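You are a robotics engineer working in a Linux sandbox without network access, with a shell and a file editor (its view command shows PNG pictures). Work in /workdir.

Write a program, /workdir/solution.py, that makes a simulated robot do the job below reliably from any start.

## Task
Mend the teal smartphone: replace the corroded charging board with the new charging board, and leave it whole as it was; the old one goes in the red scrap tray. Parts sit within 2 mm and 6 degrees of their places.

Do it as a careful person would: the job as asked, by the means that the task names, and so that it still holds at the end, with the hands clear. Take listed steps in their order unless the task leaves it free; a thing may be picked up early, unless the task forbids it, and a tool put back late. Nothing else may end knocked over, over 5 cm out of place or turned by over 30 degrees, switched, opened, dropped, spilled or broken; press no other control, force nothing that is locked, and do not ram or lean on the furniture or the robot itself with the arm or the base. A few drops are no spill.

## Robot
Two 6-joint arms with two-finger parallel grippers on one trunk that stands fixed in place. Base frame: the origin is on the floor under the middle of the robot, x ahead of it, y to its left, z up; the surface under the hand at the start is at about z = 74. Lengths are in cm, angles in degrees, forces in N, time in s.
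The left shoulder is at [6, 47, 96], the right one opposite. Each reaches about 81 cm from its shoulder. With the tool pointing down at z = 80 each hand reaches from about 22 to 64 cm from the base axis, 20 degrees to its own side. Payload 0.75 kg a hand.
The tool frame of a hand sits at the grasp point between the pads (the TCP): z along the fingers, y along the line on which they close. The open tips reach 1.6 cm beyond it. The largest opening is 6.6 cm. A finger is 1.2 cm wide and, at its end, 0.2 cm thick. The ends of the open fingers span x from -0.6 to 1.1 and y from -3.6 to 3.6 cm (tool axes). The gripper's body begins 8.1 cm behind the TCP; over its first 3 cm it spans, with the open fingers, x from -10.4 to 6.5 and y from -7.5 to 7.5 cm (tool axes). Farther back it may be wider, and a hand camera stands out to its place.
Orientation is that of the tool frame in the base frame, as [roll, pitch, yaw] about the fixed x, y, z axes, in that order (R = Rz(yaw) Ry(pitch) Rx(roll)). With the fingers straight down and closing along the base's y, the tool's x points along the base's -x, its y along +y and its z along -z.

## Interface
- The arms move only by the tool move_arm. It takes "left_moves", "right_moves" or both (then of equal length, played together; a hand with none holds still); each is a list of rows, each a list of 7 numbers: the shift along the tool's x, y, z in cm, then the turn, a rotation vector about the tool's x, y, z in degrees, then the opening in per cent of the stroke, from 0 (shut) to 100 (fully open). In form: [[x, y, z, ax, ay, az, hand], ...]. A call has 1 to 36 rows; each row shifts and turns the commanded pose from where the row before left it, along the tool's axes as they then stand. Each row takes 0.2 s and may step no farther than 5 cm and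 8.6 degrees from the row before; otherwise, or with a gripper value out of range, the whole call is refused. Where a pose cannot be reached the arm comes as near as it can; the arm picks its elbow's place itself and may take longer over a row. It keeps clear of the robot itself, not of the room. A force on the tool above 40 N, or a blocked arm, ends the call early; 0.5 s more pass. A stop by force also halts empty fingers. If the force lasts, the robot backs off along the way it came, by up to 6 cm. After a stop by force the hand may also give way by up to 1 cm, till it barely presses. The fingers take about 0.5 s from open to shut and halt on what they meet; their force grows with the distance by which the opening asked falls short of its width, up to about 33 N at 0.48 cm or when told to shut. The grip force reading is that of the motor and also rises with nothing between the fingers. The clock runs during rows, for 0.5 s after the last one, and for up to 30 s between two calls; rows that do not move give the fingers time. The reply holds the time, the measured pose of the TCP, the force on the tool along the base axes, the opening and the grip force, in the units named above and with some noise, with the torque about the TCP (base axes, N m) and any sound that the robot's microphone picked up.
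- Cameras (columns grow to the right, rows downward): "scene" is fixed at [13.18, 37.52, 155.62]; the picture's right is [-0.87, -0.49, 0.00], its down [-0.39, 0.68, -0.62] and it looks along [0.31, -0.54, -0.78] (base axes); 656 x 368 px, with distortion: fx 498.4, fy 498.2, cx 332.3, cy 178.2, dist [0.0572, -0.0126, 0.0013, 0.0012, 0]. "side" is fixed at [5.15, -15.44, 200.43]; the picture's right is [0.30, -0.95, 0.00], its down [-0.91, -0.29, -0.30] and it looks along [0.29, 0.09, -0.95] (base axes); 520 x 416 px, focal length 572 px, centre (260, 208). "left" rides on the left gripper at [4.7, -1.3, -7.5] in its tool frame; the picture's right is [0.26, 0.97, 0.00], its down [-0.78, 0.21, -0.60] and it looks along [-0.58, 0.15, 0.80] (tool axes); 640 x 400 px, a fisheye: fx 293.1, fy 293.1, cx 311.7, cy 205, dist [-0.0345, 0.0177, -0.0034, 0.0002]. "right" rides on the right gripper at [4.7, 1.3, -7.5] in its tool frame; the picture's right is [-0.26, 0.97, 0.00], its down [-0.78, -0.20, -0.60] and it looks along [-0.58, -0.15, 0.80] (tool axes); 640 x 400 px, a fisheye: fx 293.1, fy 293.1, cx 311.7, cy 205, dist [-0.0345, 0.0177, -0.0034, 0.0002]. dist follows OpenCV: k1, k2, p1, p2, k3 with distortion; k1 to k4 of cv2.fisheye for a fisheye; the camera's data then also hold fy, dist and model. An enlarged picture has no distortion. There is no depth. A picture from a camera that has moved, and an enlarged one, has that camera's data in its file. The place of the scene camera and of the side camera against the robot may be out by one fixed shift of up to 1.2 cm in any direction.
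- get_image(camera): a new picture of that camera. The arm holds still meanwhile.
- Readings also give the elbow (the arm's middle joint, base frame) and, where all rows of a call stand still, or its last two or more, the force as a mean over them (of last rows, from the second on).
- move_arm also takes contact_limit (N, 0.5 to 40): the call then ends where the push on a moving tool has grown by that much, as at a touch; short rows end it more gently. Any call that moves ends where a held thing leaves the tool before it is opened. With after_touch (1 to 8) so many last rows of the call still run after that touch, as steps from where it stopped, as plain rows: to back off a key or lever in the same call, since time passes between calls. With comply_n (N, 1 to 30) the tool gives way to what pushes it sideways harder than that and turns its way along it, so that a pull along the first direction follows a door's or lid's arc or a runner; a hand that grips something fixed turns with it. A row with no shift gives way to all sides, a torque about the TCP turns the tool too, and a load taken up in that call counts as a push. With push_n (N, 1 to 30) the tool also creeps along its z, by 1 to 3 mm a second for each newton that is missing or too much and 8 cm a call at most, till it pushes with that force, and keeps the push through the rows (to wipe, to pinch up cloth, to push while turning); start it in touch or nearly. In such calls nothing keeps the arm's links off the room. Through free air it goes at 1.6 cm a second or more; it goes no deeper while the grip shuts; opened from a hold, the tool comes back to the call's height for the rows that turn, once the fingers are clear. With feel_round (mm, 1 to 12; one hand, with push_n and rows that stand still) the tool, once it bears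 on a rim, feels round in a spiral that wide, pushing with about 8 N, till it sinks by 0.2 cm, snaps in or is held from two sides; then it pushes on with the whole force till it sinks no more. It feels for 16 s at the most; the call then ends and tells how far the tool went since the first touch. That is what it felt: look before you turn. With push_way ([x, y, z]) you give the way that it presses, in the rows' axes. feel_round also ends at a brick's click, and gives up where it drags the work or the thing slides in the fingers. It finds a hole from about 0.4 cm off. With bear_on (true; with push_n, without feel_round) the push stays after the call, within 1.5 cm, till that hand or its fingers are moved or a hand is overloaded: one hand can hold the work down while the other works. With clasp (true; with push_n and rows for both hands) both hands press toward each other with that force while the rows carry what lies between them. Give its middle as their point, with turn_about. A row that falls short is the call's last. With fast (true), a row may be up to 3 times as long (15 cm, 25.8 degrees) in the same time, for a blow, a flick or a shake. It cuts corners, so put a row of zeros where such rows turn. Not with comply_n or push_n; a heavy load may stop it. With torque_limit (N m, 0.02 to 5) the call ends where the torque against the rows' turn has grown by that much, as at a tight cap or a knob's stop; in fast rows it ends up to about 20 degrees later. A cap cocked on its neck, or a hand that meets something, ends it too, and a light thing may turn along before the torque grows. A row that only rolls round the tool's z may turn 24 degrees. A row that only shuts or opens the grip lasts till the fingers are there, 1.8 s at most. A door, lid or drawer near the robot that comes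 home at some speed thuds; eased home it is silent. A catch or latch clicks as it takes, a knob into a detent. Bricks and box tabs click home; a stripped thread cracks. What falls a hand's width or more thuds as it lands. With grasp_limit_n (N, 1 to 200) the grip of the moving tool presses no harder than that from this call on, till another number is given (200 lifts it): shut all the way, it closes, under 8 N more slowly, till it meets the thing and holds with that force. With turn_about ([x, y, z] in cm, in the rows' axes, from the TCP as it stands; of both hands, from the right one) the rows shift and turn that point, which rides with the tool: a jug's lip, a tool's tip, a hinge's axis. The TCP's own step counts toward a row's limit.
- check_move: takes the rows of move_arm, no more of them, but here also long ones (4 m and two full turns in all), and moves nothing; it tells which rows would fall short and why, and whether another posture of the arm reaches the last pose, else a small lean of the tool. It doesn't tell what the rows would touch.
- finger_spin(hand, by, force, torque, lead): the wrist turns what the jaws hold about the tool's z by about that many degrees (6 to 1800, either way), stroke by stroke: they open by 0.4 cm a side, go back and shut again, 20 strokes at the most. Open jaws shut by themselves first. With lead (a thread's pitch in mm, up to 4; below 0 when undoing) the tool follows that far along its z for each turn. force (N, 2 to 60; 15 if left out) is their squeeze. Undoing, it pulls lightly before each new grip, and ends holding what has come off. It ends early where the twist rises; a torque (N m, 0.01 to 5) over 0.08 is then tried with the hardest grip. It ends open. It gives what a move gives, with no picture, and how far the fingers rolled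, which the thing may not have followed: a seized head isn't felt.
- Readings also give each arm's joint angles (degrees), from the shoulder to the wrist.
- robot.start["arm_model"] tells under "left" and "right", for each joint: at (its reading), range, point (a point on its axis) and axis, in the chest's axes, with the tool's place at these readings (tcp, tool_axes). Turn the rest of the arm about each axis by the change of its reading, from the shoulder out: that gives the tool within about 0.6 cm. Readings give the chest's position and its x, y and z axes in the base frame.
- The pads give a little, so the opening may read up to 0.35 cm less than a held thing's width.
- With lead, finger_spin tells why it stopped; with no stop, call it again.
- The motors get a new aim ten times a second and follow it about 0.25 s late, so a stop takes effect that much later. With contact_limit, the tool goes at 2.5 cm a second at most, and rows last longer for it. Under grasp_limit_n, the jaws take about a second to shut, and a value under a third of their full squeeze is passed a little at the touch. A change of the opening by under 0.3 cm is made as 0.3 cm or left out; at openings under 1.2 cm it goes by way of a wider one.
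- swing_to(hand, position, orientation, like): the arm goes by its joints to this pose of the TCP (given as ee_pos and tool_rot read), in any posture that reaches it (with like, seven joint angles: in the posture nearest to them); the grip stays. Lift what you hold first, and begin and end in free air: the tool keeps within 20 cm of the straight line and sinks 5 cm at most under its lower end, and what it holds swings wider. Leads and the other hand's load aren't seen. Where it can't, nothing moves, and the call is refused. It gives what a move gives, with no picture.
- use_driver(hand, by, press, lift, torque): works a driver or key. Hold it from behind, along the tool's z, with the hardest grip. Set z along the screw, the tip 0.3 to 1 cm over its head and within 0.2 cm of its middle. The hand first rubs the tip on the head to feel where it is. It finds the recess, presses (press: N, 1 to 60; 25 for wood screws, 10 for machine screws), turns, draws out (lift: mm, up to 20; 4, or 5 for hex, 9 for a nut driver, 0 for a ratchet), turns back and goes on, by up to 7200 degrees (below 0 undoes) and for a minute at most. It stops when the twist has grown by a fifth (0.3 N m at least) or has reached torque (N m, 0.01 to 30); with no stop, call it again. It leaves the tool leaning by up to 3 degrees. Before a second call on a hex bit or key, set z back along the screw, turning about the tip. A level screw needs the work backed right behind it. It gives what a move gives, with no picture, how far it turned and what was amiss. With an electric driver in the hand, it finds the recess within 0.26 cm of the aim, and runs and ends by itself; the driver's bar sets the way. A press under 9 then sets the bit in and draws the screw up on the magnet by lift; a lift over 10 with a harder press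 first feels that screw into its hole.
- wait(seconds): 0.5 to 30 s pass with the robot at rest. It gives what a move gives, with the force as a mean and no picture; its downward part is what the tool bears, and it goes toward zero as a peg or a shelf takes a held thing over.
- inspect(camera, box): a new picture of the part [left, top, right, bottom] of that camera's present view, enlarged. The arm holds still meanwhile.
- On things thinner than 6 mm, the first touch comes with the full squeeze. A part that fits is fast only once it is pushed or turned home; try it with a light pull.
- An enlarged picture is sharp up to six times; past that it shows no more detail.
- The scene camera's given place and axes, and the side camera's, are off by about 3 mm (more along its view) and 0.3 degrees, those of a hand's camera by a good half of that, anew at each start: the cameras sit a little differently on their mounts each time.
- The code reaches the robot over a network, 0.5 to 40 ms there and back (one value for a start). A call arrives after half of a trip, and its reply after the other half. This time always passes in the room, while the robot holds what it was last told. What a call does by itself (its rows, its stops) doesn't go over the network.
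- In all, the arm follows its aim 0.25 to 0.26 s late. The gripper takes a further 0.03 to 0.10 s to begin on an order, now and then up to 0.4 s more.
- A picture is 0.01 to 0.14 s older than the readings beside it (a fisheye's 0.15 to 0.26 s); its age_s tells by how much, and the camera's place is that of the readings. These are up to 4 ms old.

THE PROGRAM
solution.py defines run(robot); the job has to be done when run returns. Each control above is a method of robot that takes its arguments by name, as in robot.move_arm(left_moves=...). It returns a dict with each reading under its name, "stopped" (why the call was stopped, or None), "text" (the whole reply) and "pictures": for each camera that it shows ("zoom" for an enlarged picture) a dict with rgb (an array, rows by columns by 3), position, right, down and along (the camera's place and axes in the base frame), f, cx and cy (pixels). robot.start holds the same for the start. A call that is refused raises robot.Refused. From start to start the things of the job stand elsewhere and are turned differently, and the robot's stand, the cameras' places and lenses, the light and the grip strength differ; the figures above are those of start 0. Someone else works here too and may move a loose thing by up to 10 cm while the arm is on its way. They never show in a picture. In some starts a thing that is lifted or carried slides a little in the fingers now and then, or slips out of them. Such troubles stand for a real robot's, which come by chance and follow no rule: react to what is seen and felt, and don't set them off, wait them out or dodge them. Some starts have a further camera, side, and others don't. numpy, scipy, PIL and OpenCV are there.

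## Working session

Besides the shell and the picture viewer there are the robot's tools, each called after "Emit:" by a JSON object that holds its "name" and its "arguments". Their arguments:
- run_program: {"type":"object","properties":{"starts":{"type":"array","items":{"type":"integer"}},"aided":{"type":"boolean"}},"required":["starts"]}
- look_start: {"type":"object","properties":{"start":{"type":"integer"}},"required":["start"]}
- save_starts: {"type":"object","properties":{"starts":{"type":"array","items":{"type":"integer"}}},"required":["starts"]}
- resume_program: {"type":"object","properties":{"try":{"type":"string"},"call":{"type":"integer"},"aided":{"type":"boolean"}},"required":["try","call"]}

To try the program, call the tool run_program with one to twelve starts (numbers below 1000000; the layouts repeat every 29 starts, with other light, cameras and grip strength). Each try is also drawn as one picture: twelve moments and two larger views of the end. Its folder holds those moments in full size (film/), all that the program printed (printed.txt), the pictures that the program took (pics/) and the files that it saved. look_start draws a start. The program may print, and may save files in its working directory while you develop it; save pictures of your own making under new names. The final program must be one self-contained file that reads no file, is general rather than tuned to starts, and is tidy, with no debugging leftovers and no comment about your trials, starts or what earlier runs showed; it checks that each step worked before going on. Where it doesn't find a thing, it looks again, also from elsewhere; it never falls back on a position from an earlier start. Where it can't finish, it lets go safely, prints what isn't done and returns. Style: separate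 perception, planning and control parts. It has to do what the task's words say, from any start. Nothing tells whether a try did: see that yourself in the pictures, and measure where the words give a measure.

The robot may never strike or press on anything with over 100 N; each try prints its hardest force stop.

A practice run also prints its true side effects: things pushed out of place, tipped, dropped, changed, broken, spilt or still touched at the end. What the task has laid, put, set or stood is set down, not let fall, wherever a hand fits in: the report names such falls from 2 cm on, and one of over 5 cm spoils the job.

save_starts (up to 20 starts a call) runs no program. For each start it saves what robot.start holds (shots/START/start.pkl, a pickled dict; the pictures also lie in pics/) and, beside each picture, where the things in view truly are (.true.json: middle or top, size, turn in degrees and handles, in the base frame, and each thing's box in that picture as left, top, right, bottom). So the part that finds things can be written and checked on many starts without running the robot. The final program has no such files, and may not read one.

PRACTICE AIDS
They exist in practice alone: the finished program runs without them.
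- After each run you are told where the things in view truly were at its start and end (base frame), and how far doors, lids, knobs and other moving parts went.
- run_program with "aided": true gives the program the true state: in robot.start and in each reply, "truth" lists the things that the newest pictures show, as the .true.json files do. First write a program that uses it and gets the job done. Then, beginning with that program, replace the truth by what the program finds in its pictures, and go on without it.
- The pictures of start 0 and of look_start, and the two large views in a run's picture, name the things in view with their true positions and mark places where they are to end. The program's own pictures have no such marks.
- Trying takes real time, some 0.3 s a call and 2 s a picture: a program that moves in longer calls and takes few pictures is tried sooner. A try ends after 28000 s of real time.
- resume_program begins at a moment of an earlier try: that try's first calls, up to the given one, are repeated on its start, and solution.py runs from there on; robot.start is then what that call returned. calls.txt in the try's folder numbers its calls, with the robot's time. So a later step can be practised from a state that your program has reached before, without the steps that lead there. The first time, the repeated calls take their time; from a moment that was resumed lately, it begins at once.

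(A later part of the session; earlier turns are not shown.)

View /workdir/view/a.png

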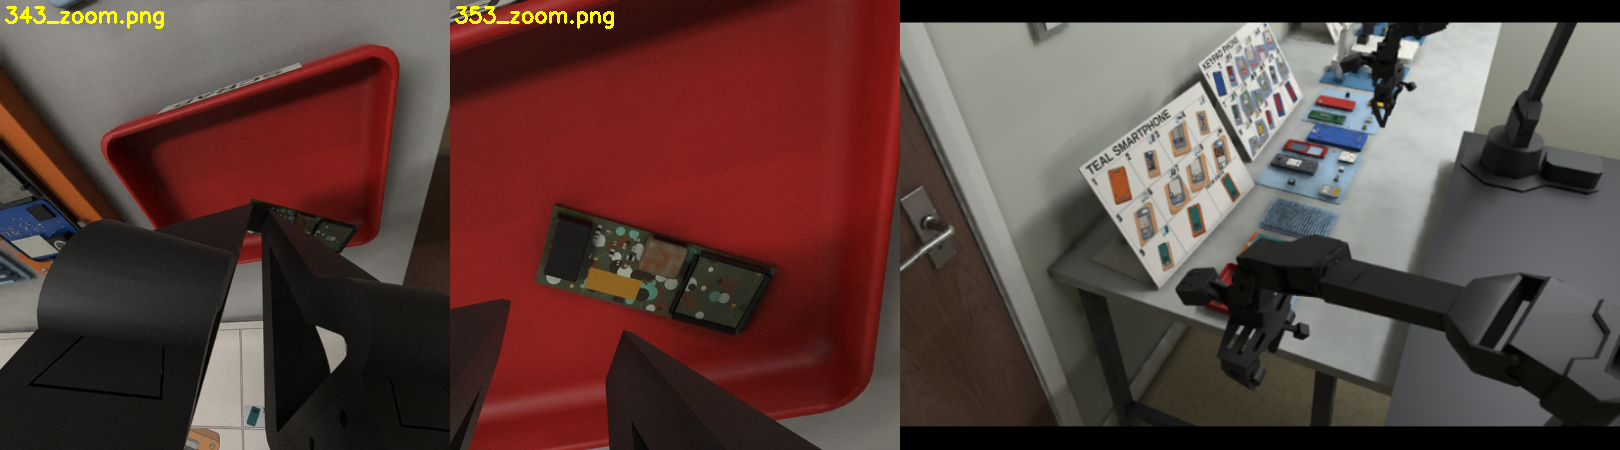

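View /workdir/runs/084_start1054/film.png

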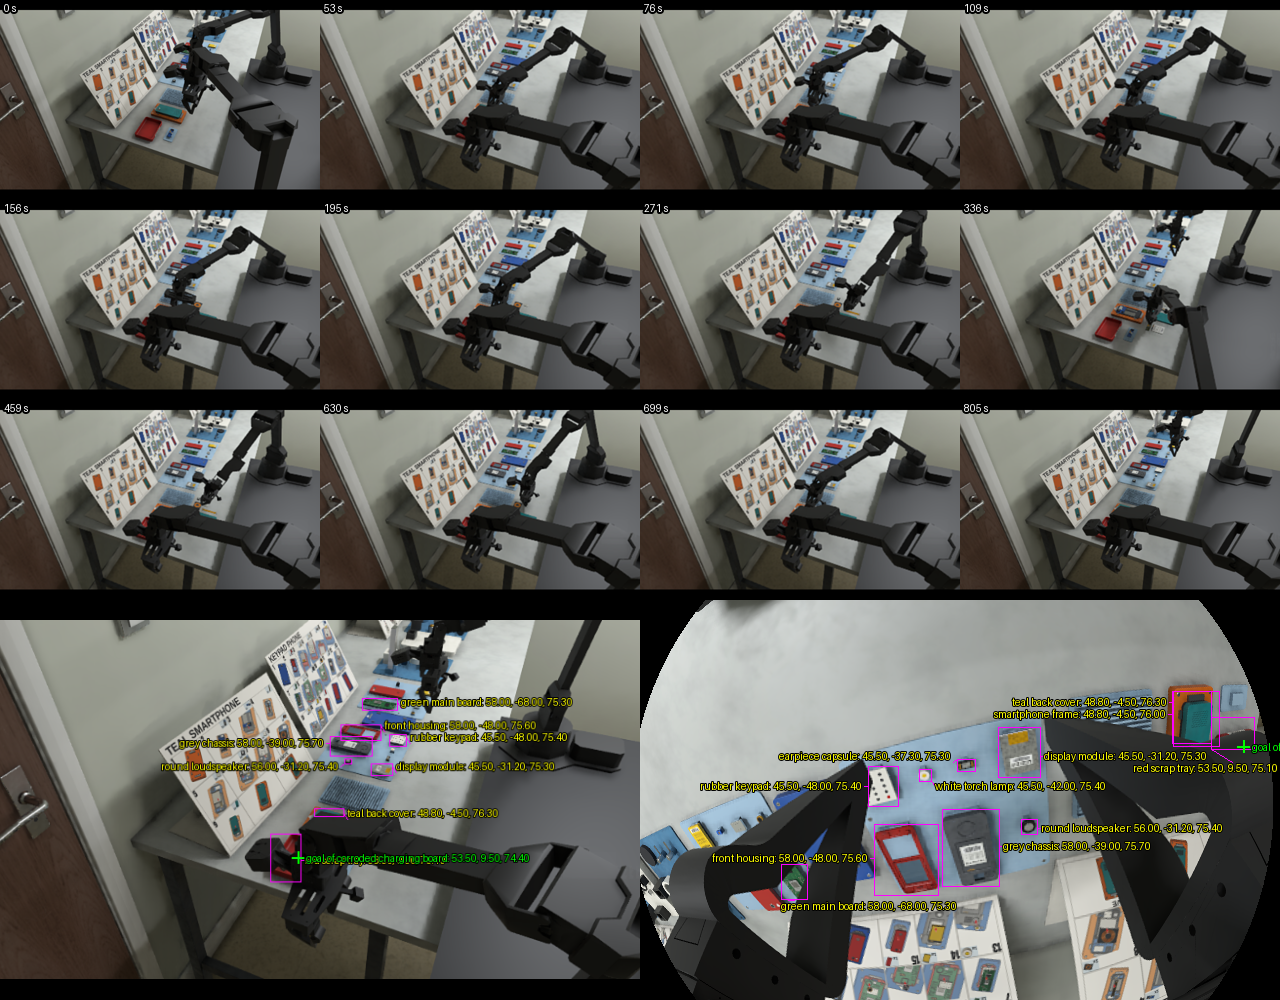

